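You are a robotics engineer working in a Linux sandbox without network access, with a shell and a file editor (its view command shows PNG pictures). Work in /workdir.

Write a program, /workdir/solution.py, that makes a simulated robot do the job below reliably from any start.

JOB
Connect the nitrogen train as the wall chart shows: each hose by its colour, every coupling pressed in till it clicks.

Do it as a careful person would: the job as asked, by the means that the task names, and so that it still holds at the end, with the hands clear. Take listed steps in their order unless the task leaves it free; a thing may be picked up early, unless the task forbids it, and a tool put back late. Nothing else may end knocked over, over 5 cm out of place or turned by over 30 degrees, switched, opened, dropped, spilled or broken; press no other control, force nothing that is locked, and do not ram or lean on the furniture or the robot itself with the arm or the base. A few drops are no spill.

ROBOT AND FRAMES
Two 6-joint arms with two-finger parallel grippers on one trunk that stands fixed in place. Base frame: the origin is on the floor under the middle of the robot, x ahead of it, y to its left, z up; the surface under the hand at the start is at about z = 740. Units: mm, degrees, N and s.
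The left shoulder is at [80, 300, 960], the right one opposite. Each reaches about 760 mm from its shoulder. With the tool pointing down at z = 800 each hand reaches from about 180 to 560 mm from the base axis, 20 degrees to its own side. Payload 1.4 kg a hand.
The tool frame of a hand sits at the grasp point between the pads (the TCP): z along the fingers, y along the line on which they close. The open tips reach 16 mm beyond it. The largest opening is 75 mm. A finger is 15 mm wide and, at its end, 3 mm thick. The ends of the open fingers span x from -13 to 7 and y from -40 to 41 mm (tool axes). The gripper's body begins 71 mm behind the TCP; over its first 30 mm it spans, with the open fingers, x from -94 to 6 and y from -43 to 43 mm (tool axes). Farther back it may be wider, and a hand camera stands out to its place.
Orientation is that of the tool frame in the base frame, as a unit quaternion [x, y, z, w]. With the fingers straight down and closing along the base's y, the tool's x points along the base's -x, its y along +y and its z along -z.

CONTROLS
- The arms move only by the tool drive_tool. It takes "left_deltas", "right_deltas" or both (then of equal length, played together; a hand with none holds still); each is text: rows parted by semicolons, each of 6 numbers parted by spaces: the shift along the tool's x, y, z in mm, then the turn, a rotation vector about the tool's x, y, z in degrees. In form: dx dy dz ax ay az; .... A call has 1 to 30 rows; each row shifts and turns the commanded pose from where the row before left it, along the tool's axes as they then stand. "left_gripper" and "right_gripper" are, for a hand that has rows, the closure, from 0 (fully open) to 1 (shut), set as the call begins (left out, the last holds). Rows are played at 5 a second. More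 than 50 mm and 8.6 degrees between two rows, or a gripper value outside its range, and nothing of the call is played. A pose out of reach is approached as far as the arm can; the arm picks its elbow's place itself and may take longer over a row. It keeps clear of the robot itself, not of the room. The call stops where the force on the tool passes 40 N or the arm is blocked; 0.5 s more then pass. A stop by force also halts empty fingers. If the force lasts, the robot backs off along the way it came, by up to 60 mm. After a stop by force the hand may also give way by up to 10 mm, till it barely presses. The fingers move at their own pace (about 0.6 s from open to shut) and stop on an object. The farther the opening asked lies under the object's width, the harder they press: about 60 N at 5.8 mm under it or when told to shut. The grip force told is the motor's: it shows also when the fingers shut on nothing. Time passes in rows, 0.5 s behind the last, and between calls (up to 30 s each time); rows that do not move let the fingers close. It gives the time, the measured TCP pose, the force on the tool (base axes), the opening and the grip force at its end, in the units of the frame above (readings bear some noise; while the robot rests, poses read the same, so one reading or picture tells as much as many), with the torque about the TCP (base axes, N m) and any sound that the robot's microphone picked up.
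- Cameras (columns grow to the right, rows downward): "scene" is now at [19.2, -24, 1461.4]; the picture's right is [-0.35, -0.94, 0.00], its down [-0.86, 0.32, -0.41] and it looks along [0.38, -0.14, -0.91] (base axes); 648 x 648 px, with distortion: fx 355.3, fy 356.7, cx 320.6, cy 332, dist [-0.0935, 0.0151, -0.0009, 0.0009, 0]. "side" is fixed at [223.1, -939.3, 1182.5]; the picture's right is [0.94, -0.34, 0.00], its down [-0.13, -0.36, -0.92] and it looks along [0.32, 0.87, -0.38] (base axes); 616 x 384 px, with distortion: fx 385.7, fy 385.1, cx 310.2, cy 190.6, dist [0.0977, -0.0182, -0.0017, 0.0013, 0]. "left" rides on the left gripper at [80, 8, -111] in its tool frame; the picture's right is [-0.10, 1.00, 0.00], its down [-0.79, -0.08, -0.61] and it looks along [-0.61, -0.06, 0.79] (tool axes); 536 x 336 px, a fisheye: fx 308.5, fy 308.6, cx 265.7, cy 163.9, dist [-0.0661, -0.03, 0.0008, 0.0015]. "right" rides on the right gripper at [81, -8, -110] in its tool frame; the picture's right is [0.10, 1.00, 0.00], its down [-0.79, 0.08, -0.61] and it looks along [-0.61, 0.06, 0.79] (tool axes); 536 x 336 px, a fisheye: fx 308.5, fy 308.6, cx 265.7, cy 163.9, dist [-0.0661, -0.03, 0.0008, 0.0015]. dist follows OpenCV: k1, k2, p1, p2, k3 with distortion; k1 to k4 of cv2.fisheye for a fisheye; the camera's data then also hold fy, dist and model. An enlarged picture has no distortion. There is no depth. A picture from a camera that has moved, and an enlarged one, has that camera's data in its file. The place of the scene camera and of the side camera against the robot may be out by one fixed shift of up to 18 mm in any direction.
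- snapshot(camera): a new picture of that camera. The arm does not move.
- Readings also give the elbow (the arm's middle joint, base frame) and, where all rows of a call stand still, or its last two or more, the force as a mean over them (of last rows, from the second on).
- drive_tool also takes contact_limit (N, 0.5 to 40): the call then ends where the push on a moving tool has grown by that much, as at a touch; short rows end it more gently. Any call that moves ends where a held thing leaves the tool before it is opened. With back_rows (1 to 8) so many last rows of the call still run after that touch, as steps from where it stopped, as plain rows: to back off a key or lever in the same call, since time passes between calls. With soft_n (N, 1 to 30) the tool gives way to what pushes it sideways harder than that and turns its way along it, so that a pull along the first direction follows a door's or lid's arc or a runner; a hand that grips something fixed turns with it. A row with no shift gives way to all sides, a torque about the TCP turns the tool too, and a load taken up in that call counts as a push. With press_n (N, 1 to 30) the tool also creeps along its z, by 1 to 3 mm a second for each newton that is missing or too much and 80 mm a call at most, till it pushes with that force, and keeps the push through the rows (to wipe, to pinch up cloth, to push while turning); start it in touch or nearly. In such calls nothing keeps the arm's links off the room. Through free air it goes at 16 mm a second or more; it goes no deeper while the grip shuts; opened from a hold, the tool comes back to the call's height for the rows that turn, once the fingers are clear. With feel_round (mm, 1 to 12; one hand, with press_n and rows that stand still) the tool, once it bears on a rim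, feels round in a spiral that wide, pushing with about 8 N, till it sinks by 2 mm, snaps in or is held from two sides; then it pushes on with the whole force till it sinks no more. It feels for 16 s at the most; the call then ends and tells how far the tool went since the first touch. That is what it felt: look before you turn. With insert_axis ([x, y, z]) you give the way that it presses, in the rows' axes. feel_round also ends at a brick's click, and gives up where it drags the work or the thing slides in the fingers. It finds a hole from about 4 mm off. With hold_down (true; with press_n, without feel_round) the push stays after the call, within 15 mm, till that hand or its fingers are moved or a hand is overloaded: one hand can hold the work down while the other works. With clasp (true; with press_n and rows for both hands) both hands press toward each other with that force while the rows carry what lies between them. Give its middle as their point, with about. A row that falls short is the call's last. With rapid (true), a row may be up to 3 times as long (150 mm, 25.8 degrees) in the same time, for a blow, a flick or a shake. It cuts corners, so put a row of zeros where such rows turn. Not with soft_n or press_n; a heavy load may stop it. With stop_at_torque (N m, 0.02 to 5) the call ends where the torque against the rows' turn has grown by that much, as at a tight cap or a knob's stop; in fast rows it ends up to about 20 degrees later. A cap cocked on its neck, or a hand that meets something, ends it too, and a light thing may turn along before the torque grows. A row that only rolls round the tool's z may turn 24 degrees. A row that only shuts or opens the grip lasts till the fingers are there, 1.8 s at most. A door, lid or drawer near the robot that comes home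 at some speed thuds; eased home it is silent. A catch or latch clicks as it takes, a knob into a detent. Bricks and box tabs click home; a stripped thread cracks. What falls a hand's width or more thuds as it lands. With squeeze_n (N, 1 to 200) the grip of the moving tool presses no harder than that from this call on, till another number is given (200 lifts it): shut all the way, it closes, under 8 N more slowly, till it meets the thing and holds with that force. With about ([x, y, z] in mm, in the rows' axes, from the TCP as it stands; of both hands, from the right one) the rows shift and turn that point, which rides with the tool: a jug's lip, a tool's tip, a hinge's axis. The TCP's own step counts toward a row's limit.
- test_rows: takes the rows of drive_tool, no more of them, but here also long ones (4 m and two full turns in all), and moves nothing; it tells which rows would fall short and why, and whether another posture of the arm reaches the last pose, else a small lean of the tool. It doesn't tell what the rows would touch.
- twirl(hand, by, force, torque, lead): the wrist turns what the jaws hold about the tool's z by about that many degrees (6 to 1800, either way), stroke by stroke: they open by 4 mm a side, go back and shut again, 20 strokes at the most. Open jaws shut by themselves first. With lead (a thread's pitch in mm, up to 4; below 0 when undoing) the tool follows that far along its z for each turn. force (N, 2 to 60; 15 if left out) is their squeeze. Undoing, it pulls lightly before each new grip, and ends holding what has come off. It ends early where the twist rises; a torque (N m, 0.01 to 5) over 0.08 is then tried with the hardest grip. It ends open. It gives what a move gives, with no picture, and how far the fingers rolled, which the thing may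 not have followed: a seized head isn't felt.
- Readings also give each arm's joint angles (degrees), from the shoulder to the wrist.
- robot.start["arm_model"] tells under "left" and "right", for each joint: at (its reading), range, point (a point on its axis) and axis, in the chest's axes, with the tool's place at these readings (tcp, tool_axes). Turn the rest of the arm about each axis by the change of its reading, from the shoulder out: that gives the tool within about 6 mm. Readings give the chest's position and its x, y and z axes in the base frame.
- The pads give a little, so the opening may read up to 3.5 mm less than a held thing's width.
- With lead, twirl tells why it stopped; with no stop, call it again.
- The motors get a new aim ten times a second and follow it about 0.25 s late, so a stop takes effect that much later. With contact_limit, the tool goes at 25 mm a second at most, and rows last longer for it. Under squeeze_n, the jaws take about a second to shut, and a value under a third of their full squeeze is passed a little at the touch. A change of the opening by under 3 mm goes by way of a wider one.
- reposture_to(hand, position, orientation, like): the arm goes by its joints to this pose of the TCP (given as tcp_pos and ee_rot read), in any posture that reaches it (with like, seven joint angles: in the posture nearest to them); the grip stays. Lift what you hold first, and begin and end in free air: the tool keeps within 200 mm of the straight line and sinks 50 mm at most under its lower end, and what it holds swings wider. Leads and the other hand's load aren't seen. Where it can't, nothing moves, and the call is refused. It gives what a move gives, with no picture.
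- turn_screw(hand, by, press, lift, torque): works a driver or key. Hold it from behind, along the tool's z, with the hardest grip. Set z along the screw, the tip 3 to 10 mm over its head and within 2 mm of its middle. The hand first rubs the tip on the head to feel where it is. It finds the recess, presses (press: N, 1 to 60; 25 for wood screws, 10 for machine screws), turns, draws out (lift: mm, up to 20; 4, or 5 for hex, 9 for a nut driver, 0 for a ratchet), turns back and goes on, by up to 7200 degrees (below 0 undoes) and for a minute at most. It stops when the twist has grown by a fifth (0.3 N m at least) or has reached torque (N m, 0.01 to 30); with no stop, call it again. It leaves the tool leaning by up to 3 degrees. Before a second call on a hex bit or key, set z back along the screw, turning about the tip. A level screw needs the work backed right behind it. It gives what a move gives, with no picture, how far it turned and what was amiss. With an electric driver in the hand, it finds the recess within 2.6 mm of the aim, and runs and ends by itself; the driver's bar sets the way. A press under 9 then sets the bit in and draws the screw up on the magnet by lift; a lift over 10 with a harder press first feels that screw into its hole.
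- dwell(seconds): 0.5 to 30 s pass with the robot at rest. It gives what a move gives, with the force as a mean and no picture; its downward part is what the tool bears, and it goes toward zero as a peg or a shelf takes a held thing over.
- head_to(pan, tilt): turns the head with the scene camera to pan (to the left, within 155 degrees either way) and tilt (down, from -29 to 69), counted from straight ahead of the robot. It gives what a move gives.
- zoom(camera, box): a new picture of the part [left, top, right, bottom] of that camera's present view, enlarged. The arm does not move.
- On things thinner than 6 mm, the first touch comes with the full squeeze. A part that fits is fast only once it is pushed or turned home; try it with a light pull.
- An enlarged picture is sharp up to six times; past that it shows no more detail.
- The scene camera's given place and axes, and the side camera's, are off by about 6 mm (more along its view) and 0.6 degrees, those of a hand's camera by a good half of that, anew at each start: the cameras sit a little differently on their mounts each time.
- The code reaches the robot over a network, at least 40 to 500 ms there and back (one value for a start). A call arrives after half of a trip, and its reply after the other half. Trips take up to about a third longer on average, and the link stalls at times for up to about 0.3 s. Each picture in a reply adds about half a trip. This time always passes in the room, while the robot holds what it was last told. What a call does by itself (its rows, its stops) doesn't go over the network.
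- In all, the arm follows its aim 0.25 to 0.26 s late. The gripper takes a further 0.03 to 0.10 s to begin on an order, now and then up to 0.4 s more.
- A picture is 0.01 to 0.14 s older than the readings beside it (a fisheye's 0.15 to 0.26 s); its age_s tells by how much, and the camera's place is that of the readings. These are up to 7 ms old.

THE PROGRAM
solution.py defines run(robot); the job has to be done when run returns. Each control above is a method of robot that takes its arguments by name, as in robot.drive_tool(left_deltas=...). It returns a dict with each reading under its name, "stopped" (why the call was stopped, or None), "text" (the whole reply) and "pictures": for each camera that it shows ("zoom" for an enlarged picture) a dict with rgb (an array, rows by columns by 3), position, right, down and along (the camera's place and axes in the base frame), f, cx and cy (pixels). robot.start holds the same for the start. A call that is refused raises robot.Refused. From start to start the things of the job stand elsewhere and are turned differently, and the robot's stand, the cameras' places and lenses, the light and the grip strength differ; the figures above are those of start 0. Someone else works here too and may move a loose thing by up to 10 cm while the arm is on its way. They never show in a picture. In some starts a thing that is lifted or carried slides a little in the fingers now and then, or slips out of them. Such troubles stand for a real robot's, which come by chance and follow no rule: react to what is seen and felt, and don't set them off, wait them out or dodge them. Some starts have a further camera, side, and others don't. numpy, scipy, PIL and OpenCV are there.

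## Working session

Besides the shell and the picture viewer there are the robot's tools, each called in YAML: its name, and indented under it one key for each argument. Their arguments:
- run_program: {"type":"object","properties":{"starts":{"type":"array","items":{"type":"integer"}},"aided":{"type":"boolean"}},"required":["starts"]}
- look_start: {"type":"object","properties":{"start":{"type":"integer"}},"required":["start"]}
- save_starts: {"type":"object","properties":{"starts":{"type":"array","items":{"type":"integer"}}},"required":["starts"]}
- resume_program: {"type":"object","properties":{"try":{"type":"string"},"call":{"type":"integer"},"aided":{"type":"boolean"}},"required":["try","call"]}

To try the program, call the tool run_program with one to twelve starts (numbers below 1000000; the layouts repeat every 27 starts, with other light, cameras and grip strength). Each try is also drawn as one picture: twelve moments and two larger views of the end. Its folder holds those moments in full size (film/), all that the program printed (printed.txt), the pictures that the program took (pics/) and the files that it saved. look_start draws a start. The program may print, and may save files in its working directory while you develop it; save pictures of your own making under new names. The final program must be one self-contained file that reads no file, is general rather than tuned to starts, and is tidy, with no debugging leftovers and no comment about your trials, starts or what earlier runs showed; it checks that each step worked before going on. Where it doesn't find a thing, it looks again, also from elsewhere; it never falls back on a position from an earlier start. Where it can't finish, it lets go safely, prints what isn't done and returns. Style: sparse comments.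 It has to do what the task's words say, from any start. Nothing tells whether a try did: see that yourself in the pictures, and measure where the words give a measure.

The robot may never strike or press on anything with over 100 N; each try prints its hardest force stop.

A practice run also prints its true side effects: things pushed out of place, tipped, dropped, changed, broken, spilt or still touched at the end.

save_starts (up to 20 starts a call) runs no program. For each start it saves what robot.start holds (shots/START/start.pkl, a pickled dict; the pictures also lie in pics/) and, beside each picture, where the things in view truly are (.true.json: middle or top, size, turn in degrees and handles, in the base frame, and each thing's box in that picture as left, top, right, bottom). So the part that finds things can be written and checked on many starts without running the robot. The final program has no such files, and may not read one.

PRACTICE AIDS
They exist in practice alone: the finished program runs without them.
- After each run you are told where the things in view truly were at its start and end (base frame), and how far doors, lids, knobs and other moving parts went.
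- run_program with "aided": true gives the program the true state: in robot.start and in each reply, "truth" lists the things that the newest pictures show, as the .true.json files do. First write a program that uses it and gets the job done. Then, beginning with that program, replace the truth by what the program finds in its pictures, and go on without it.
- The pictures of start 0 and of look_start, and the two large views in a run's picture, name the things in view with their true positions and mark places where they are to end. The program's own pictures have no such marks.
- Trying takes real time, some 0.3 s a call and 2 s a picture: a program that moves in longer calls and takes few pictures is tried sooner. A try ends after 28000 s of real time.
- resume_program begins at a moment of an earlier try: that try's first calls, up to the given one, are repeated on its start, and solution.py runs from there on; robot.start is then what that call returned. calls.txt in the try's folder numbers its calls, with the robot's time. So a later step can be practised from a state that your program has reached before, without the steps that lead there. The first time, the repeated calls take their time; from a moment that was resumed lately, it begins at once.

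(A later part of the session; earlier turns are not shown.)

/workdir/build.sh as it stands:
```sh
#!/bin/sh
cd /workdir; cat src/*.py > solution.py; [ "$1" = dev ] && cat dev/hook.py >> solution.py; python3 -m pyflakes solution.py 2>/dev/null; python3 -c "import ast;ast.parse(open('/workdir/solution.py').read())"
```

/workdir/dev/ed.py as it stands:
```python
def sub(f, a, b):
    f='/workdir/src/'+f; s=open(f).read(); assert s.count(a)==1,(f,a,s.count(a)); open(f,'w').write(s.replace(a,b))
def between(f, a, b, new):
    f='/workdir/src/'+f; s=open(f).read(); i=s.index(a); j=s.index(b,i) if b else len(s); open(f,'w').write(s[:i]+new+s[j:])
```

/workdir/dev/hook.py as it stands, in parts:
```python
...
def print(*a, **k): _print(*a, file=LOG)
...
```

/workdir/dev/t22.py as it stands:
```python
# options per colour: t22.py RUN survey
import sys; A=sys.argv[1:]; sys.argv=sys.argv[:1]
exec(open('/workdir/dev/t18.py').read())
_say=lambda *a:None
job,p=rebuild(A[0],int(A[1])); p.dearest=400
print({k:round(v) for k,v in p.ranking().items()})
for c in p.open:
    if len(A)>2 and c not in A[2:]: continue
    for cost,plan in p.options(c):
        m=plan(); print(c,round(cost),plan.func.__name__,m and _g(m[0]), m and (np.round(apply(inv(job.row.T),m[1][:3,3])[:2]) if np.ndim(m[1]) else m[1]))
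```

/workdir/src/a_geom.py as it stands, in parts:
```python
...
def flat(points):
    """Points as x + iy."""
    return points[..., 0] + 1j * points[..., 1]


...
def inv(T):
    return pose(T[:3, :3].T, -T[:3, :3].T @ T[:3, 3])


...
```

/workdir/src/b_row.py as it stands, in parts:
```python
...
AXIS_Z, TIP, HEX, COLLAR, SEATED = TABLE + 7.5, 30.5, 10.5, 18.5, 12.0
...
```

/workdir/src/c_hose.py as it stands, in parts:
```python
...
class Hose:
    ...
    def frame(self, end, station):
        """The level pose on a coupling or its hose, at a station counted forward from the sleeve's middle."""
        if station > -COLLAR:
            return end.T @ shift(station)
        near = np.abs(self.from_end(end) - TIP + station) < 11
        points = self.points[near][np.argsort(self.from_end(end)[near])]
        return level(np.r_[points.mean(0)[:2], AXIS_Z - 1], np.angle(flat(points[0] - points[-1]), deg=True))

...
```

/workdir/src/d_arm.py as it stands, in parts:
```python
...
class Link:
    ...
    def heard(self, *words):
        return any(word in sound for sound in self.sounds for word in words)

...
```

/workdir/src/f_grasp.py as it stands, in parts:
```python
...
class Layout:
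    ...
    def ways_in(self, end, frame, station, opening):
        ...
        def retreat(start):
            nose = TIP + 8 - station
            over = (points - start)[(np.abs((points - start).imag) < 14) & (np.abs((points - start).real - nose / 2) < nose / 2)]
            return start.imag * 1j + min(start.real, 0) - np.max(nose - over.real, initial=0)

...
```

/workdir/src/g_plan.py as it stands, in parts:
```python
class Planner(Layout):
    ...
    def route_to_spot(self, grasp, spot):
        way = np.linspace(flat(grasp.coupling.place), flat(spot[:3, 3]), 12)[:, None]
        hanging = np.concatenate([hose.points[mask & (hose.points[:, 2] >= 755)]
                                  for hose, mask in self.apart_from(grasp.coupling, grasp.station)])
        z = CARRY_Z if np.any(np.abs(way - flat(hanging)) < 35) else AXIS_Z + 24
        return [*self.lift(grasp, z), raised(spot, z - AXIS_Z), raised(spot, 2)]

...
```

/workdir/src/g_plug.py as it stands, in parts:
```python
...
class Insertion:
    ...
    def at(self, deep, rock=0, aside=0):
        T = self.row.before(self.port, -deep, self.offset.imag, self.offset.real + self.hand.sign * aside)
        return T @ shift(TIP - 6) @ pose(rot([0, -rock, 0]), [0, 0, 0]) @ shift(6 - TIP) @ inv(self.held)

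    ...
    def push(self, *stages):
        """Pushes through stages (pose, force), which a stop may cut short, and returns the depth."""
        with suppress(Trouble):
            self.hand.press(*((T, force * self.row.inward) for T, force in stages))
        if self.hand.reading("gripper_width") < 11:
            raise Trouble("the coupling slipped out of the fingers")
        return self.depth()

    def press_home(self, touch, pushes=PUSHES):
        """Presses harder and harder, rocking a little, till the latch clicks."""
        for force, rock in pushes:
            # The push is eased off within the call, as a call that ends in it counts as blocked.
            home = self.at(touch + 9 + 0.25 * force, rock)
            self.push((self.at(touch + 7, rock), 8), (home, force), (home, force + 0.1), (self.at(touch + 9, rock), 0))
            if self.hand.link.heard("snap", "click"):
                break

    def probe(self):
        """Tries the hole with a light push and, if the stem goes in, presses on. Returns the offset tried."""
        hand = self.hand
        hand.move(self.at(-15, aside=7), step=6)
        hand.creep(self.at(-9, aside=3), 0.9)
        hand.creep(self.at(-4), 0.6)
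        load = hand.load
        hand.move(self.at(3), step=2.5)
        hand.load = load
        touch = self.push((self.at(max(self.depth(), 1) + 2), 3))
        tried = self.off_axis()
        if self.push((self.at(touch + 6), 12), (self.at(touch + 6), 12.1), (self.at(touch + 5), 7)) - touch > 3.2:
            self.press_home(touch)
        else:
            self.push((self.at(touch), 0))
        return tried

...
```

View /workdir/v/s.png

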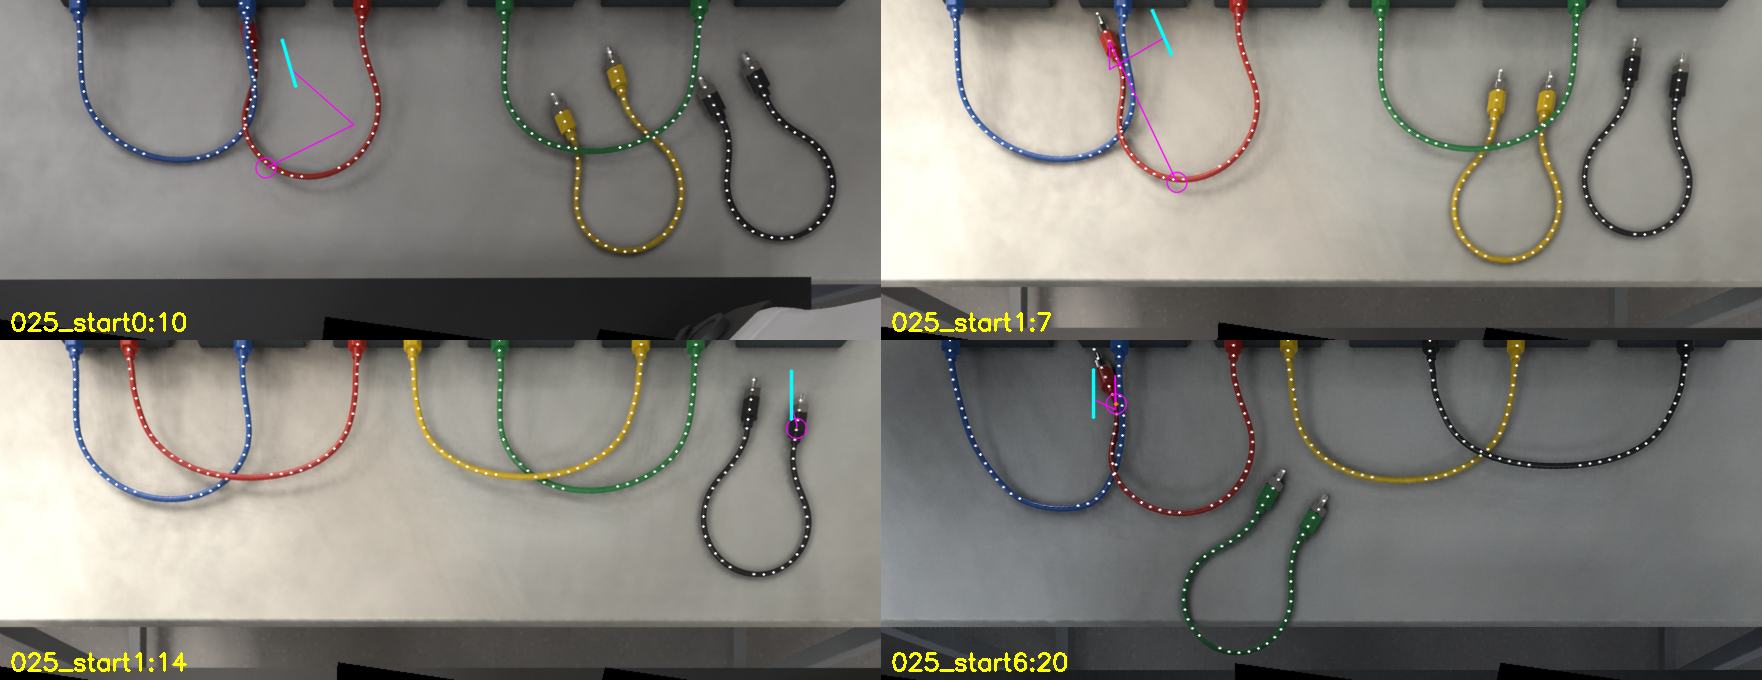

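```bash
cd /workdir && python3 - <<'EOF'
exec(open('/workdir/dev/ed.py').read())
sub('f_grasp.py','nose = TIP + 8 - station\n','nose = TIP + 8 - station if station > -60 else 30\n')
sub('g_plan.py','way = np.linspace(flat(grasp.coupling.place), flat(spot[:3, 3]), 12)[:, None]','way = np.linspace(flat(grasp.frame[:3, 3]), flat((spot @ inv(grasp.coupling.T) @ grasp.frame)[:3, 3]), 12)[:, None]')
EOF
python3 dev/t18.py 025_start0 10 025_start1 7 | grep -v SURVEY; ./build.sh dev
cat > log.sh <<'EOF'
#!/bin/sh
# compact log: log.sh RUN_startS
grep -v "haul\|grip 1[45]\|calib" /workdir/runs/$1/log.txt | sed 's/true-nom//; s/SURVEY \([0-9]*\) .*)/S\1/; s/ sweep None//; s/ retreat (0,0)//; s/ tilt44//; s/ turn0//; s/ open32//; s/ st-3 / /; s/^\[\([0-9]*\) [0-9]*s\]/\1/' | cut -c1-${2:-150}
EOF
chmod +x log.sh
```

```text
025_start0 10 left red(28,-133,16) st-135 tilt44 turn180 open22 cost51 sweep None retreat (0,0) SPOT 4 {'red': 79, 'yel': 79, 'bla': 129} [0, 35, 70] t0.3
025_start1 7 left red(37,-112,24) st-135 tilt44 turn0 open22 cost49 sweep None retreat (0,0) SPOT 4 {'red': 88, 'yel': 88, 'bla': 153} [0, 35, 70] t0.3
```

run_program:
  starts: [29,31,34,33]
  aided: true

```text
start 29: the program ran to its end; ended at 718 s after 398 calls; force stops 0; side effects: none; picture: runs/027_start29/film.png
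truly, at the start (base frame, mm): blue hose middle [327.0, 83.0, 745.0]; blue coupling middle [396.0, 156.0, 747.0], turned -58.0 degrees; blue coupling middle [428.0, 121.0, 748.0], turned -57.0 degrees; red hose middle [303.0, 301.0, 743.0]; red coupling middle [408.0, 306.0, 747.0], turned -101.0 degrees; red coupling middle [399.0, 257.0, 747.0], turned -101.0 degrees; yellow hose middle [363.0, -130.0, 743.0]; yellow coupling middle [461.0, -90.0, 747.0], turned -82.0 degrees; yellow coupling middle [468.0, -140.0, 747.0], turned -82.0 degrees; green hose middle [327.0, 68.0, 745.0]; green coupling middle [447.0, 36.0, 747.0], turned -115.0 degrees; green coupling middle [349.0, -47.0, 747.0], turned -153.0 degrees; black hose middle [243.0, -331.0, 743.0]; black coupling middle [334.0, -280.0, 747.0], turned -74.0 degrees; black coupling middle [348.0, -328.0, 747.0], turned -74.0 degrees
truly, at the end (base frame, mm): blue hose middle [400.0, 283.0, 764.0]; blue coupling middle [498.0, 363.0, 782.0], turned -89.0 degrees; blue coupling middle [498.0, 203.0, 781.0], turned -91.0 degrees; red hose middle [406.0, 204.0, 768.0]; red coupling middle [498.0, 311.0, 782.0], turned -89.0 degrees; red coupling middle [498.0, 94.0, 782.0], turned -92.0 degrees; yellow hose middle [406.0, -69.0, 768.0]; yellow coupling middle [498.0, 41.0, 782.0], turned -88.0 degrees; yellow coupling middle [498.0, -176.0, 782.0], turned -91.0 degrees; green hose middle [403.0, -134.0, 764.0]; green coupling middle [498.0, -42.0, 782.0], turned -89.0 degrees; green coupling middle [498.0, -228.0, 782.0], turned -92.0 degrees; black hose middle [411.0, -216.0, 772.0]; black coupling middle [498.0, -94.0, 782.0], turned -88.0 degrees; black coupling middle [498.0, -337.0, 782.0], turned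 -91.0 degrees
clicked 10 setbacks {'blue': 0.5} steps 11 real 1531

start 31: the program ran to its end; ended at 622 s after 422 calls; force stops 0; side effects: none; picture: runs/027_start31/film.png
truly, at the start (base frame, mm): blue hose middle [260.0, 145.0, 745.0]; blue coupling middle [333.0, 218.0, 747.0], turned -61.0 degrees; blue coupling middle [370.0, 166.0, 747.0], turned -69.0 degrees; red hose middle [298.0, 308.0, 743.0]; red coupling middle [384.0, 368.0, 747.0], turned -69.0 degrees; red coupling middle [402.0, 321.0, 747.0], turned -69.0 degrees; yellow hose middle [333.0, -121.0, 743.0]; yellow coupling middle [437.0, -139.0, 747.0], turned -114.0 degrees; yellow coupling middle [417.0, -185.0, 747.0], turned -114.0 degrees; green hose middle [241.0, 110.0, 745.0]; green coupling middle [334.0, 57.0, 748.0], turned -131.0 degrees; green coupling middle [300.0, 29.0, 747.0], turned -129.0 degrees; black hose middle [282.0, -317.0, 743.0]; black coupling middle [383.0, -289.0, 747.0], turned -89.0 degrees; black coupling middle [384.0, -339.0, 747.0], turned -89.0 degrees
truly, at the end (base frame, mm): blue hose middle [358.0, 256.0, 763.0]; blue coupling middle [448.0, 363.0, 782.0], turned -88.0 degrees; blue coupling middle [448.0, 203.0, 782.0], turned -90.0 degrees; red hose middle [358.0, 213.0, 765.0]; red coupling middle [448.0, 311.0, 782.0], turned -89.0 degrees; red coupling middle [448.0, 94.0, 781.0], turned -92.0 degrees; yellow hose middle [357.0, -68.0, 766.0]; yellow coupling middle [448.0, 41.0, 782.0], turned -88.0 degrees; yellow coupling middle [448.0, -176.0, 782.0], turned -91.0 degrees; green hose middle [353.0, -136.0, 764.0]; green coupling middle [448.0, -42.0, 781.0], turned -89.0 degrees; green coupling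 middle [448.0, -228.0, 782.0], turned -90.0 degrees; black hose middle [362.0, -219.0, 768.0]; black coupling middle [448.0, -94.0, 782.0], turned -88.0 degrees; black coupling middle [448.0, -337.0, 782.0], turned -91.0 degrees
clicked 10 setbacks {'green': 1.0, 'yellow': 0.5, 'red': 0.5} steps 14 real 1451

start 34: the program ran to its end; ended at 696 s after 456 calls; force stops 0; side effects: none; picture: runs/027_start34/film.png
truly, at the start (base frame, mm): blue hose middle [259.0, 55.0, 743.0]; blue coupling middle [325.0, 136.0, 747.0], turned -53.0 degrees; blue coupling middle [355.0, 96.0, 747.0], turned -53.0 degrees; red hose middle [279.0, 330.0, 743.0]; red coupling middle [380.0, 304.0, 747.0], turned -118.0 degrees; red coupling middle [356.0, 260.0, 747.0], turned -118.0 degrees; yellow hose middle [232.0, -233.0, 747.0]; yellow coupling middle [306.0, -173.0, 747.0], turned -68.0 degrees; yellow coupling middle [343.0, -206.0, 748.0], turned -67.0 degrees; green hose middle [304.0, -50.0, 743.0]; green coupling middle [379.0, 22.0, 747.0], turned -60.0 degrees; green coupling middle [405.0, -21.0, 747.0], turned -60.0 degrees; black hose middle [229.0, -264.0, 743.0]; black coupling middle [334.0, -283.0, 747.0], turned -114.0 degrees; black coupling middle [308.0, -330.0, 747.0], turned -114.0 degrees
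truly, at the end (base frame, mm): blue hose middle [350.0, 234.0, 764.0]; blue coupling middle [448.0, 313.0, 782.0], turned -89.0 degrees; blue coupling middle [448.0, 153.0, 782.0], turned -91.0 degrees; red hose middle [356.0, 154.0, 768.0]; red coupling middle [448.0, 261.0, 782.0], turned -89.0 degrees; red coupling middle [448.0, 44.0, 781.0], turned -92.0 degrees; yellow hose middle [357.0, -120.0, 767.0]; yellow coupling middle [448.0, -9.0, 782.0], turned -88.0 degrees; yellow coupling middle [448.0, -226.0, 782.0], turned -92.0 degrees; green hose middle [359.0, -203.0, 766.0]; green coupling middle [448.0, -92.0, 782.0], turned -88.0 degrees; green coupling middle [448.0, -278.0, 782.0], turned -91.0 degrees; black hose middle [361.0, -254.0, 771.0]; black coupling middle [448.0, -144.0, 782.0], turned -89.0 degrees; black coupling middle [447.0, -386.0, 781.0], turned -94.0 degrees
clicked 10 setbacks {'red': 2, 'blue': 0.5} steps 13 real 1593

start 33: the program ran to its end; ended at 810 s after 498 calls; force stops 0; side effects: none; picture: runs/027_start33/film.png
truly, at the start (base frame, mm): blue hose middle [335.0, 160.0, 751.0]; blue coupling middle [425.0, 221.0, 747.0], turned -69.0 degrees; blue coupling middle [443.0, 174.0, 747.0], turned -69.0 degrees; red hose middle [318.0, 322.0, 743.0]; red coupling middle [399.0, 389.0, 747.0], turned -64.0 degrees; red coupling middle [420.0, 344.0, 747.0], turned -64.0 degrees; yellow hose middle [240.0, -107.0, 745.0]; yellow coupling middle [339.0, -62.0, 747.0], turned -77.0 degrees; yellow coupling middle [339.0, -111.0, 748.0], turned -78.0 degrees; green hose middle [263.0, 145.0, 743.0]; green coupling middle [364.0, 115.0, 747.0], turned -121.0 degrees; green coupling middle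 [338.0, 72.0, 747.0], turned -121.0 degrees; black hose middle [297.0, -179.0, 743.0]; black coupling middle [393.0, -220.0, 747.0], turned -127.0 degrees; black coupling middle [363.0, -260.0, 747.0], turned -127.0 degrees
truly, at the end (base frame, mm): blue hose middle [397.0, 333.0, 767.0]; blue coupling middle [498.0, 413.0, 782.0], turned -89.0 degrees; blue coupling middle [498.0, 253.0, 782.0], turned -91.0 degrees; red hose middle [405.0, 253.0, 773.0]; red coupling middle [498.0, 361.0, 782.0], turned -88.0 degrees; red coupling middle [497.0, 144.0, 781.0], turned -92.0 degrees; yellow hose middle [424.0, -21.0, 782.0]; yellow coupling middle [498.0, 91.0, 782.0], turned -89.0 degrees; yellow coupling middle [498.0, -126.0, 782.0], turned -92.0 degrees; green hose middle [401.0, -86.0, 771.0]; green coupling middle [498.0, 8.0, 781.0], turned -88.0 degrees; green coupling middle [498.0, -178.0, 782.0], turned -91.0 degrees; black hose middle [411.0, -166.0, 770.0]; black coupling middle [498.0, -44.0, 782.0], turned -87.0 degrees; black coupling middle [498.0, -287.0, 782.0], turned -91.0 degrees
clicked 10 setbacks {'blue': 1, 'red': 0.5} steps 12 real 1744
```

```bash
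cd /workdir; for s in 29 31; do echo == $s; ./log.sh 027_start$s 140; done
```

```text
== 29
47 S1  
48 LAY left blue(86,-219,36) cost-2 route 4
63 S2  
63 PLUG left red(109,-31,-12) cost-6 1 False route 4
79    probe 1 0.0,0.0 -> -0.5,1.4 3N:2.6 12N:8.2 21N:13.8 pull 1.6  [ 1.2 -0.3  0.6] yaw -0 pitch 0 SNAP
86 S3 1:12.0 
86 PLUG left red(77,-118,-34) cost-4 3 True route 4
104    probe 3 -0.3,0.8 -> 1.3,-0.6 3N:-0.1 12N:4.1 21N:9.0 pull 1.0  [ 3.2 -0.6  0.9] yaw -1 pitch -1 SNAP
110 S4 1:12.0 3:11.5 
110 PLUG right yellow(48,-478,10) cost-3 7 False route 4
126    probe 7 0.0,0.0 -> 0.0,3.0 3N:5.0 12N:13.2 21N:15.5 pull 0.5  [-3.9  0.6 -1.4] yaw 0 pitch 2 SNAP
132 S5 1:12.0 3:11.5 7:12.0 
132 PLUG right yellow(53,-431,22) cost-2 4 True route 4
150    probe 4 0.0,1.8 -> -1.0,3.0 3N:3.5 12N:4.8 0N:1.3 pull 0.8  [-2.2  0.7 -0.8] yaw 1 pitch -1 
158    probe 4 0.9,-0.2 -> -1.0,0.8 3N:5.1 12N:11.2 21N:13.4 pull 1.6  [-0.  -1.9 -2.1] yaw 1 pitch -6 SNAP
164 S6 1:12.0 3:11.5 4:11.5 7:12.5 
165 PLUG right green(171,-384,-64) turn18 open36 cost10 8 False route 6
168    seen 0.99 [4.5 1.2 0. ]
192    probe 8 -0.4,1.4 -> -2.5,-4.3 3N:-5.2 12N:-3.8 0N:-6.3 pull 0.4  [ 6.5 -0.1  0.8] yaw -3 pitch -0 
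200    probe 8 0.5,3.7 -> -2.7,-1.1 3N:-5.0 12N:-3.9 0N:-7.0 pull 0.9  [ 4.9 -1.8  0.7] yaw -2 pitch 1 
208    probe 8 1.9,5.2 -> -0.2,-0.0 3N:-2.6 12N:-0.4 0N:-2.5 pull 0.7  [ 5.  -2.5  0.1] yaw -2 pitch 0 
216    probe 8 1.6,7.5 -> -0.8,1.5 3N:-3.6 12N:-2.5 0N:-7.8 pull 1.4  [ 4.9 -1.8  0.9] yaw -2 pitch 1 
224    probe 8 2.2,9.2 -> -0.5,4.0 3N:-4.7 12N:-3.9 0N:-7.8 pull 1.4  [ 5.4 -1.6  0.5] yaw -1 pitch 1 
232    probe 8 5.0,6.9 -> 2.8,1.2 3N:-4.8 12N:-3.8 0N:-9.1 pull 1.6  [ 5.1 -2.2  0.4] yaw -1 pitch 1 
240    probe 8 -1.5,8.2 -> -3.1,1.2 3N:-4.8 12N:-3.5 0N:-8.1 pull 0.8  [ 5.1 -1.4  0.6] yaw -1 pitch 1 
248    probe 8 3.6,3.3 -> -0.2,0.4 3N:-1.6 12N:3.0 21N:6.9 pull 1.6  [ 5.  -0.2  0.8] yaw -1 pitch 1 SNAP
254 S7 1:12.0 3:11.5 4:12.0 7:12.5 8:12.0 
254 PLUG right green(65,-350,46) cost-0 5 True route 4
272    probe 5 -0.3,1.1 -> -1.5,2.6 3N:4.1 12N:5.1 0N:2.9 pull 1.7  [-2.7  0.6  1.7] yaw -0 pitch -2 
280    probe 5 0.7,-0.9 -> -0.7,0.5 3N:4.7 12N:12.6 21N:14.8 pull 1.0  [-1.3 -2.   0.2] yaw -0 pitch -3 SNAP
287 S8 1:12.0 3:11.5 4:12.0 7:12.5 5:12.0 8:12.0 
288 PLUG right black(169,-667,14) cost-7 9 False route 4
309    probe 9 -0.4,1.0 -> -0.9,1.6 3N:2.9 12N:9.3 21N:14.5 pull 0.7  [-2.9  0.5  0.5] yaw 0 pitch 2 SNAP
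316 S9 1:12.0 3:11.5 4:12.0 7:12.5 5:12.0 8:12.0 9:12.5 
316 PLUG right black(103,-573,48) cost5 sweep (-8,0) retreat (-28,0) 6 True route 6
341    probe 6 -0.5,1.1 -> -1.4,-0.9 3N:-0.6 12N:4.5 21N:7.4 pull 0.6  [4.1 0.5 0.3] yaw -0 pitch -1 SNAP
347 S10 1:12.0 3:11.5 4:12.0 7:12.0 5:12.0 8:11.5 6:11.5 9:12.5 
347 PLUG left blue(150,-208,34) cost-1 retreat (-19,0) 0 False route 4
366    probe 0 0.3,0.3 -> -1.0,1.1 3N:2.8 12N:9.6 21N:13.7 pull 0.7  [ 1.6 -1.5  0.6] yaw 1 pitch 0 SNAP
372 S11 1:12.0 3:11.5 4:12.0 7:12.0 5:12.0 8:12.0 0:11.5 6:11.5 9:12.5 
372 PLUG left blue(108,-107,-56) cost-5 2 True route 4
392    probe 2 -0.0,0.5 -> 1.8,-0.1 3N:2.7 12N:9.0 21N:13.0 pull 1.2  [ 0.7 -2.   1.2] yaw -1 pitch -1 SNAP
398 SURVEY 12  1:12.0 3:11.5 4:12.0 7:12.5 5:12.0 8:11.5 0:12.0 2:11.0 6:11.5 9:12.5 
Done: every coupling has clicked into the port that the chart names.
398 clicked 10 setbacks {'blue': 0.5} steps 11 real 1531
== 31
47 S1  
52 LAY left green(131,-277,-42) cost-1 route 4
68 S2  
68 PLUG right yellow(48,-520,-24) cost-4 7 False route 4
85    probe 7 0.0,0.0 -> -1.3,1.1 3N:2.7 12N:9.7 21N:13.7 pull 0.6  [-3.1  0.1  0.7] yaw -1 pitch -1 SNAP
91 S3 7:12.5 
93 LAY right yellow(29,-478,-8) st-26 open22 cost6 route 4
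99    grip 8.1 miss [0.3 1.4 0.2]  [-4.1 -1.  -0.9] yaw -1 pitch -1
107 S4 7:12.5 
107 PLUG right yellow(37,-454,12) cost-2 4 True route 4
125    probe 4 -0.8,0.7 -> -2.7,0.8 3N:2.8 12N:4.5 0N:0.5 pull 0.1  [-1.5 -0.5  0.1] yaw -1 pitch 0 
133    probe 4 1.0,0.6 -> -0.7,0.6 3N:3.5 12N:10.4 21N:12.6 pull 1.5  [ 0.3 -1.8 -0.3] yaw -1 pitch -6 SNAP
139 S5 4:11.5 7:12.5 
140 PLUG right black(82,-675,2) cost-7 9 False route 4
156    probe 9 -0.8,0.7 -> -0.9,1.9 3N:3.3 12N:7.7 21N:14.7 pull 0.5  [-4.7 -0.5 -0.3] yaw 0 pitch 0 SNAP
162 S6 4:11.5 7:12.5 9:12.5 
162 PLUG right black(54,-607,18) cost-6 6 True route 4
181    probe 6 -0.8,1.0 -> -1.0,2.0 3N:2.8 12N:9.1 21N:12.2 pull 0.6  [-0.9  0.1 -2.5] yaw -1 pitch 2 SNAP
187 S7 4:12.0 7:12.0 6:11.5 9:12.5 
190 LAY left green(161,-303,-62) cost-1 route 4
206 S8 4:12.0 7:12.5 6:11.5 9:12.5 
206 PLUG left blue(124,-125,46) cost-4 0 False route 4
225    probe 0 0.0,0.0 -> 0.3,-1.2 3N:3.0 12N:4.5 0N:0.6 pull 0.3  [ 0.  -1.1 -0.9] yaw -0 pitch 1 
233    probe 0 -0.1,2.5 -> 0.1,3.3 3N:3.7 12N:11.5 21N:15.2 pull 1.0  [ 0.5 -2.7 -1.1] yaw -1 pitch 1 SNAP
240 S9 4:12.0 7:12.5 0:12.0 6:11.5 9:12.5 
240 PLUG left blue(105,-178,-66) cost-3 2 True route 4
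259    probe 2 0.1,1.9 -> 2.2,0.6 3N:2.1 12N:5.8 21N:9.8 24N:12.6 pull 0.3  [ 1.1 -0.7  3. ] yaw -1 pitch 5 SNAP
265 S10 4:12.0 7:12.5 0:12.0 2:11.0 6:11.5 9:12.5 
265 PLUG right green(83,-281,-14) cost6 sweep (0,0) retreat (-11,0) 8 False route 6
290    probe 8 -0.8,1.2 -> -2.6,1.2 3N:2.4 12N:8.9 21N:13.8 pull 0.3  [-3.2  0.6 -0.1] yaw -1 pitch -1 SNAP
296 S11 4:12.0 7:12.5 8:12.0 0:12.0 2:11.5 6:11.5 9:12.5 
296 PLUG right green(87,-434,48) st-6 cost25 sweep (-21,12) retreat (-21,12) 5 True route 6
326    probe 5 -1.1,1.2 -> -1.7,2.1 3N:3.4 12N:10.3 21N:13.1 pull 0.8  [-1.8  0.4 -1. ] yaw 0 pitch -2 SNAP
332 S12 4:12.0 7:12.5 5:11.0 8:12.0 0:12.0 2:11.5 6:12.0 9:12.5 
333 LAY left red(61,-19,20) cost-6 route 4
347 S13 4:12.0 7:12.5 5:11.0 8:12.0 0:12.0 2:11.5 6:12.0 9:12.5 
349 PLUG left red(79,27,30) st-6 cost43 sweep (0,24) retreat (0,24) 1 False route 6
387    probe 1 0.8,1.4 -> 1.0,3.4 3N:5.6 12N:13.5 21N:16.8 pull 0.5  [-1.9 -1.  -2. ] yaw 0 pitch -1 SNAP
393 S14 1:12.0 4:12.0 7:12.5 5:11.0 8:12.0 0:11.5 2:11.5 6:12.0 9:12.5 
393 PLUG left red(74,-97,-24) cost-5 3 True route 6
415    probe 3 0.9,2.0 -> 2.4,2.2 3N:2.0 12N:8.4 21N:12.8 pull 0.2  [-0.3 -1.3 -0.4] yaw -2 pitch -1 SNAP
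422 SURVEY 15  1:12.0 3:11.5 4:12.0 7:12.5 5:11.0 8:12.0 0:11.5 2:11.5 6:12.0 9:12.5 
Done: every coupling has clicked into the port that the chart names.
422 clicked 10 setbacks {'green': 1.0, 'yellow': 0.5, 'red': 0.5} steps 14 real 1451
```

```bash
cd /workdir && for s in 33 34; do echo == $s; ./log.sh 027_start$s 140; done
```

```text
== 33
47 S1  
48 PLUG right yellow(175,-500,14) st1 cost-0 7 False route 4
70    probe 7 0.0,0.0 -> -0.8,1.7 3N:5.4 12N:13.1 21N:16.3 pull 1.4  [-2.6 -0.   0.9] yaw 1 pitch 3 SNAP
76 S2 7:12.5 
76 PLUG right yellow(115,-404,56) cost-0 4 True route 4
94    probe 4 -0.5,1.0 -> -2.2,3.9 3N:3.6 12N:5.2 0N:1.8 pull 0.5  [-1.3 -0.   0.5] yaw -0 pitch 0 
102    probe 4 0.2,-0.7 -> -1.1,1.3 3N:3.2 12N:12.3 21N:12.5 pull 1.3  [-0.5 -2.2 -1.3] yaw -0 pitch -6 SNAP
109 S3 4:12.0 7:12.5 
109 PLUG left blue(89,-170,22) cost-5 0 False route 4
127    probe 0 0.0,0.0 -> 0.2,2.1 3N:4.7 12N:6.0 0N:3.6 pull 0.5  [-1.8 -0.2  1.2] yaw 1 pitch 0 
135    probe 0 -0.1,-2.3 -> 1.6,-1.0 3N:4.9 12N:11.7 21N:16.2 pull 0.7  [-2.5 -2.1  1. ] yaw 1 pitch 1 SNAP
141 S4 4:11.5 7:12.0 0:11.5 
141 PLUG left blue(103,-139,-54) cost-5 2 True route 4
159    probe 2 1.0,-0.6 -> 1.2,-1.6 3N:1.9 12N:3.5 0N:0.4 pull 0.4  [ 0.2 -0.8  0.9] yaw -0 pitch 0 
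167    probe 2 0.9,1.8 -> 1.8,1.5 3N:2.0 12N:3.2 0N:1.1 pull 1.1  [-0.1  1.5  0.4] yaw 1 pitch -5 
175    probe 2 -2.0,0.2 -> -1.8,-0.6 3N:4.0 12N:7.2 0N:5.3 pull 1.1  [0.3 1.  0.4] yaw 1 pitch -6 
183    probe 2 0.6,-3.6 -> 0.4,-3.3 3N:1.6 12N:2.9 0N:0.5 pull 1.2  [-0.1  1.7  0.1] yaw 1 pitch -5 
191    probe 2 3.9,-0.9 -> 5.0,-2.0 3N:1.9 12N:3.5 0N:0.6 pull 1.8  [ 0.2  1.7 -0.1] yaw 1 pitch -5 
199    probe 2 -1.1,3.5 -> -2.3,3.7 3N:2.0 12N:3.3 0N:1.3 pull 1.4  [-0.4  1.9 -0.1] yaw 1 pitch -4 
207    probe 2 1.6,4.1 -> 2.8,2.6 3N:1.9 12N:3.3 0N:0.9 pull 2.1  [ 0.1  1.3 -0. ] yaw 1 pitch -5 
215    probe 2 2.1,-4.4 -> 3.8,-5.8 3N:2.0 12N:3.1 0N:0.6 pull 1.2  [-0.2  1.3 -0.1] yaw 1 pitch -5 
223    probe 2 -2.9,-3.6 -> -3.9,-5.0 3N:2.0 12N:3.2 0N:0.8 pull 1.3  [0.3 1.3 0.2] yaw 1 pitch -5 
231    probe 2 -0.7,2.6 -> -0.4,2.5 3N:1.9 12N:3.3 0N:1.2 pull 1.2  [-0.6  1.8 -0. ] yaw 1 pitch -5 
239    probe 2 -0.2,-5.4 -> 0.1,-6.5 3N:1.6 12N:3.1 0N:0.7 pull 1.0  [-0.7  1.6  0.5] yaw 1 pitch -5 
247    probe 2 4.2,1.3 -> 5.6,0.0 3N:2.0 12N:3.1 0N:1.0 pull 1.0  [0.3 1.5 0.4] yaw 1 pitch -4 
the blue coupling did not click; trying again
255 S5 4:12.0 7:12.5 0:12.0 
255 PLUG left blue(104,-135,-54) st-6 turn-18 open36 cost15 2 True route 4
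276    probe 2 1.0,-0.6 -> 3.9,-4.6 3N:-1.2 12N:-0.1 0N:-4.7 pull 1.0  [ 3.7 -0.8 -0.1] yaw 2 pitch -8 
284    probe 2 -0.2,1.0 -> 0.2,-0.4 3N:1.0 12N:6.1 21N:10.7 pull 1.3  [ 3.4 -1.  -0.4] yaw 2 pitch -5 SNAP
290 S6 4:11.5 7:12.0 0:12.0 2:12.0 
292 LAY left red(94,-47,28) cost-7 route 4
306 S7 4:12.0 7:12.5 0:12.0 2:12.0 
306 PLUG right black(151,-644,-38) cost-5 9 False route 4
329    probe 9 -0.7,1.1 -> -1.7,1.4 3N:1.7 12N:6.3 21N:12.7 pull 0.9  [ 0.3  1.2 -0. ] yaw 1 pitch -2 SNAP
335 S8 4:12.0 7:12.0 0:12.0 2:12.0 9:12.5 
335 PLUG right black(57,-600,24) cost-4 6 True route 4
356    probe 6 -1.0,1.2 -> -1.9,-0.7 3N:1.7 12N:8.2 21N:10.6 pull 0.5  [2.2 0.1 0.8] yaw -0 pitch -1 SNAP
363 S9 4:12.0 7:12.0 0:12.0 2:12.0 6:12.0 9:12.5 
363 PLUG right green(178,-314,-30) cost2 8 False route 4
388    probe 8 -1.2,0.8 -> -2.1,1.5 3N:1.9 12N:7.5 21N:13.8 pull 0.6  [0.2 0.4 0.7] yaw -0 pitch 0 SNAP
394 S10 4:12.0 7:12.0 8:11.5 0:12.0 2:12.0 6:12.5 9:12.5 
394 PLUG right green(143,-374,74) cost13 sweep (0,16) retreat (0,16) 5 True route 4
415    probe 5 -1.3,0.9 -> -1.5,4.6 3N:4.4 12N:6.0 0N:2.7 pull 1.0  [-2.8  0.1 -1.2] yaw 1 pitch 1 
423    probe 5 -1.3,-1.1 -> -2.5,2.0 3N:6.3 12N:12.7 21N:14.6 pull 1.6  [-1.4 -1.8 -3.6] yaw 1 pitch -6 SNAP
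430 S11 4:12.0 7:12.0 5:11.0 8:11.5 0:12.0 2:12.0 6:13.0 9:12.5 
430 PLUG left red(116,-2,26) cost3 sweep (-0,-8) retreat (-3,-8) 1 False route 4
454    probe 1 0.7,-0.5 -> 1.2,-0.5 3N:4.3 12N:10.2 21N:14.5 pull 0.6  [-0.9 -0.9  0.5] yaw 0 pitch 1 SNAP
461 S12 1:11.5 4:12.0 7:12.0 5:11.0 8:11.5 0:12.0 2:12.0 6:13.0 9:12.5 
461 PLUG left red(55,-100,-20) cost-6 3 True route 6
483    probe 3 0.8,-0.5 -> 2.1,-1.4 3N:2.3 12N:3.1 0N:0.7 pull 0.9  [-0.4 -0.4  0.7] yaw 1 pitch 2 
491    probe 3 -0.7,0.8 -> 0.5,0.6 3N:2.4 12N:7.2 21N:12.2 pull 2.4  [-0.3  0.9  0.4] yaw 1 pitch -4 SNAP
498 SURVEY 13  1:12.0 3:10.0 4:12.0 7:12.0 5:11.0 8:11.5 0:12.0 2:12.0 6:13.0 9:12.5 
Done: every coupling has clicked into the port that the chart names.
498 clicked 10 setbacks {'blue': 1, 'red': 0.5} steps 12 real 1744
== 34
47 S1  
48 PLUG left red(109,-25,-28) cost-5 3 False route 4
61   ! None stopped in row 5 (left hand): the held thing left the tool; the commanded pose is now the measured one []
the left arm: stopped in row 5 (left hand): the held thing left the tool; the commanded pose is now the measured one; trying again
68 S2  
68 PLUG right green(60,-310,32) cost-1 8 False route 4
89    probe 8 0.0,0.0 -> 1.1,2.8 3N:4.6 12N:9.6 21N:16.8 pull 3.3  [-6.4  0.6 -0.1] yaw -0 pitch -1 SNAP
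96 S3 8:12.0 
96 PLUG right green(105,-411,56) cost-3 5 True route 4
115    probe 5 0.7,1.6 -> -0.1,2.4 3N:3.3 12N:4.5 0N:2.3 pull 0.9  [-2.8 -0.1  1.3] yaw 1 pitch -2 
123    probe 5 1.5,-0.6 -> 1.1,-0.6 3N:3.3 12N:4.8 0N:1.7 pull 1.5  [-1.8 -0.9  0.7] yaw 1 pitch -4 
131    probe 5 3.0,3.0 -> 4.0,3.8 3N:3.4 12N:4.3 0N:2.0 pull 1.5  [-1.6 -1.2  0.9] yaw 0 pitch -4 
139    probe 5 -0.0,4.7 -> -1.5,5.6 3N:3.5 12N:4.4 0N:2.6 pull 1.6  [-2.2 -1.2  0.2] yaw -1 pitch -4 
147    probe 5 -1.4,-0.4 -> -2.2,1.2 3N:3.4 12N:4.3 0N:1.8 pull 1.1  [-2.3 -1.5  1.4] yaw -0 pitch -4 
155    probe 5 3.8,-0.4 -> 3.7,-0.1 3N:3.3 12N:4.3 0N:1.7 pull 1.2  [-1.9 -1.5  0.9] yaw -1 pitch -4 
163    probe 5 2.0,4.4 -> 2.9,6.2 3N:3.4 12N:4.2 0N:1.9 pull 1.9  [-2.6 -1.4  0.8] yaw -1 pitch -4 
171    probe 5 -1.0,-3.5 -> -0.4,-3.1 3N:3.4 12N:9.9 21N:14.6 pull 1.3  [-2.1 -1.2  0.8] yaw -1 pitch -4 SNAP
177 S4 5:11.5 8:12.0 
178 PLUG right yellow(122,-495,26) cost-4 7 False route 4
195    probe 7 0.3,-0.1 -> 1.1,1.9 3N:5.9 12N:7.5 0N:6.0 pull 1.1  [-6.2  1.   0.4] yaw 1 pitch 3 
203    probe 7 -0.6,-1.9 -> -0.6,1.4 3N:6.5 12N:14.0 21N:17.9 pull 1.5  [-6.7 -0.6  1.1] yaw 0 pitch 1 SNAP
210 S5 7:12.5 5:12.0 8:12.0 
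210 PLUG right yellow(82,-412,40) cost-3 retreat (-0,0) 4 True route 6
232    probe 4 0.0,0.3 -> -0.6,0.6 3N:2.9 12N:10.1 21N:12.6 pull 0.4  [-0.6  0.   1.2] yaw 0 pitch -0 SNAP
239 S6 4:12.0 7:12.5 5:12.0 8:12.0 
242 PLUG right black(132,-568,-22) st1 cost-0 sweep (0,0) 6 False route 6
268    probe 6 -0.1,0.4 -> -0.3,0.0 3N:2.4 12N:7.2 21N:12.1 pull 0.8  [0.1 1.  1. ] yaw -1 pitch -0 SNAP
274 S7 4:12.0 7:12.5 5:12.0 8:12.0 6:11.5 
274 PLUG right black(59,-547,-32) st-6 cost2 sweep (0,-0) retreat (-26,0) 9 True route 6
304    probe 9 -0.1,0.3 -> 0.5,0.5 3N:2.6 12N:8.6 21N:11.2 24N:11.4 pull 3.2  [-3.1  0.8 -1.7] yaw -1 pitch -1 SNAP
311 S8 4:12.0 7:12.0 5:11.5 8:11.5 6:12.0 9:12.0 
313 PLUG left blue(139,-154,38) turn18 open36 cost8 0 False route 4
331    probe 0 0.0,0.0 -> 1.4,0.5 3N:0.9 12N:6.0 21N:9.4 pull 0.3  [ 7.2 -1.2 -0.7] yaw -1 pitch -1 SNAP
337 S9 4:12.0 7:12.0 5:11.5 8:11.5 0:12.0 6:12.0 9:12.0 
338 LAY left blue(91,-137,-56) st12 open25 cost9 route 4
341    seen 0.97 [ 2.8 -3.1  1.5]
353 S10 4:12.0 7:12.0 5:11.5 8:11.5 0:12.0 6:12.0 9:12.0 
353 PLUG left blue(80,-148,-56) st1 cost-1 2 True route 4
356    seen 0.97 [ 1.9 -2.5  1. ]
371    probe 2 0.8,0.3 -> 1.7,2.0 3N:4.7 12N:10.4 21N:15.8 pull 0.6  [-1.6  0.5  1.4] yaw -0 pitch 5 SNAP
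377 S11 4:12.0 7:12.0 5:11.5 8:11.5 0:12.0 2:12.0 6:12.0 9:12.0 
377 PLUG left red(82,1,18) cost-1 sweep (0,0) retreat (-1,0) 1 False route 4
393   ! None stopped in row 5 (left hand): the held thing left the tool; the commanded pose is now the measured one []
the left arm: stopped in row 5 (left hand): the held thing left the tool; the commanded pose is now the measured one; trying again
400 S12 4:12.0 7:12.0 5:11.5 8:11.5 0:12.0 2:12.0 6:12.0 9:12.0 
400 PLUG left red(76,-21,6) cost-4 1 False route 4
416    probe 1 1.1,0.9 -> 1.4,1.7 3N:2.4 12N:7.4 21N:14.2 pull 0.5  [ 2.  -1.7  0.1] yaw -0 pitch -1 SNAP
422 S13 1:12.5 4:12.0 7:12.0 5:11.5 8:11.5 0:12.0 2:12.0 6:12.0 9:11.5 
422 PLUG left red(68,-118,-28) st-6 cost5 sweep (0,-0) retreat (-28,0) 3 True route 6
450    probe 3 1.2,1.1 -> 3.4,1.2 3N:3.1 12N:9.9 21N:13.0 pull 0.4  [-1.  -0.7 -1.3] yaw -2 pitch -5 SNAP
456 SURVEY 14  1:12.5 3:11.5 4:12.0 7:12.0 5:11.5 8:11.5 0:12.0 2:12.0 6:12.0 9:11.5 
Done: every coupling has clicked into the port that the chart names.
456 clicked 10 setbacks {'red': 2, 'blue': 0.5} steps 13 real 1593
```

```bash
cd /workdir && python3 - <<'EOF'
import cv2,glob,numpy as np
ims=[cv2.imread(sorted(glob.glob(f'runs/027_start{s}/bench*.jpg'))[-1])[:280,110:-110] for s in (29,31,33,34)]
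cv2.imwrite('v/s.png',np.vstack([np.hstack(ims[:2]),np.hstack(ims[2:])]))
EOF
cat runs/027_start34/printed.txt | tail -3
```

```text
clicked 10 setbacks {'red': 2, 'blue': 0.5} steps 13 real 1593
```

View /workdir/v/s.png

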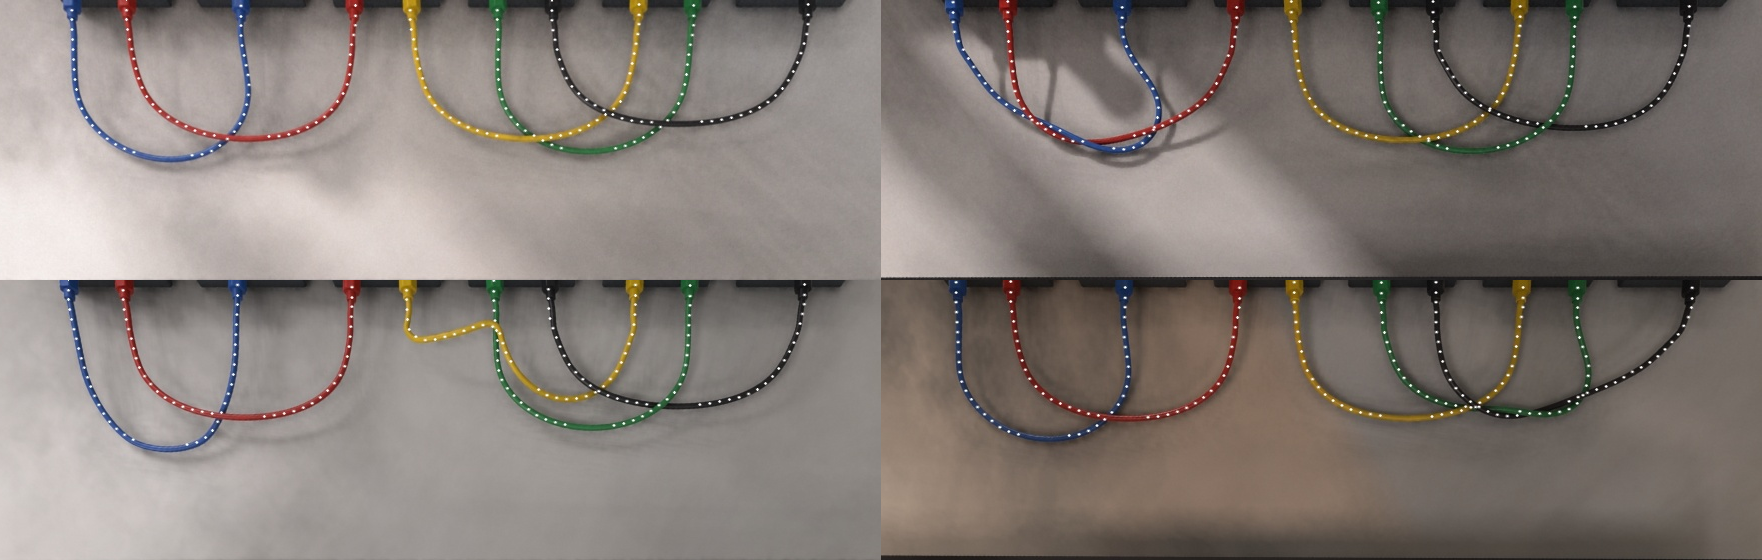

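```bash
cd /workdir && cat runs/025_start*/log.txt runs/027_start*/log.txt | grep -a probe | python3 -c "
import sys,re,collections
M=[];H=[]
for l in sys.stdin:
    a=re.search(r' 3N:([-\d.]+) 12N:([-\d.]+)(?: 21N:([-\d.]+))?',l)
    if not a: continue
    d=float(a[2])-float(a[1])
    (H if 'SNAP' in l else M).append((round(d,1),a[3] and round(float(a[3])-float(a[1]),1)))
print(sorted(M,key=lambda x:x[0])[-25:]); print(sorted(H,key=lambda x:x[0])[:20])"
python3 - <<'EOF'
exec(open('/workdir/dev/ed.py').read())
sub('g_plug.py','''            self.push((self.at(touch + 7, rock), 8), (home, force), (home, force + 0.1), (self.at(touch + 9, rock), 0))
            if self.hand.link.heard("snap", "click"):
''','''            depth = self.push((self.at(touch + 7, rock), 8), (home, force), (home, force + 0.1), (self.at(touch + 9, rock), 0))
            if self.hand.link.heard("snap", "click") or depth < touch + 4:
''')
sub('g_plug.py','- touch > 3.2:','- touch > 2.3:')
EOF
./build.sh dev
```

```text
[(1.5, None), (1.6, None), (1.6, None), (1.6, None), (1.6, None), (1.6, None), (1.6, None), (1.6, None), (1.6, None), (1.6, None), (1.6, None), (1.7, None), (1.7, None), (1.7, None), (1.7, None), (1.7, None), (1.8, None), (1.9, None), (1.9, None), (1.9, None), (2.0, None), (2.2, None), (2.2, None), (2.2, None), (3.2, None)]
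[(3.3, 10.7), (3.7, 7.7), (4.0, 12.0), (4.0, 9.2), (4.2, 9.1), (4.4, 10.3), (4.4, 8.5), (4.4, 11.4), (4.6, 11.3), (4.6, 8.5), (4.6, 11.0), (4.8, 9.8), (4.8, 9.7), (5.0, 12.2), (5.0, 11.8), (5.1, 8.0), (5.1, 9.7), (5.1, 8.5), (5.2, 10.2), (5.3, 7.8)]
```

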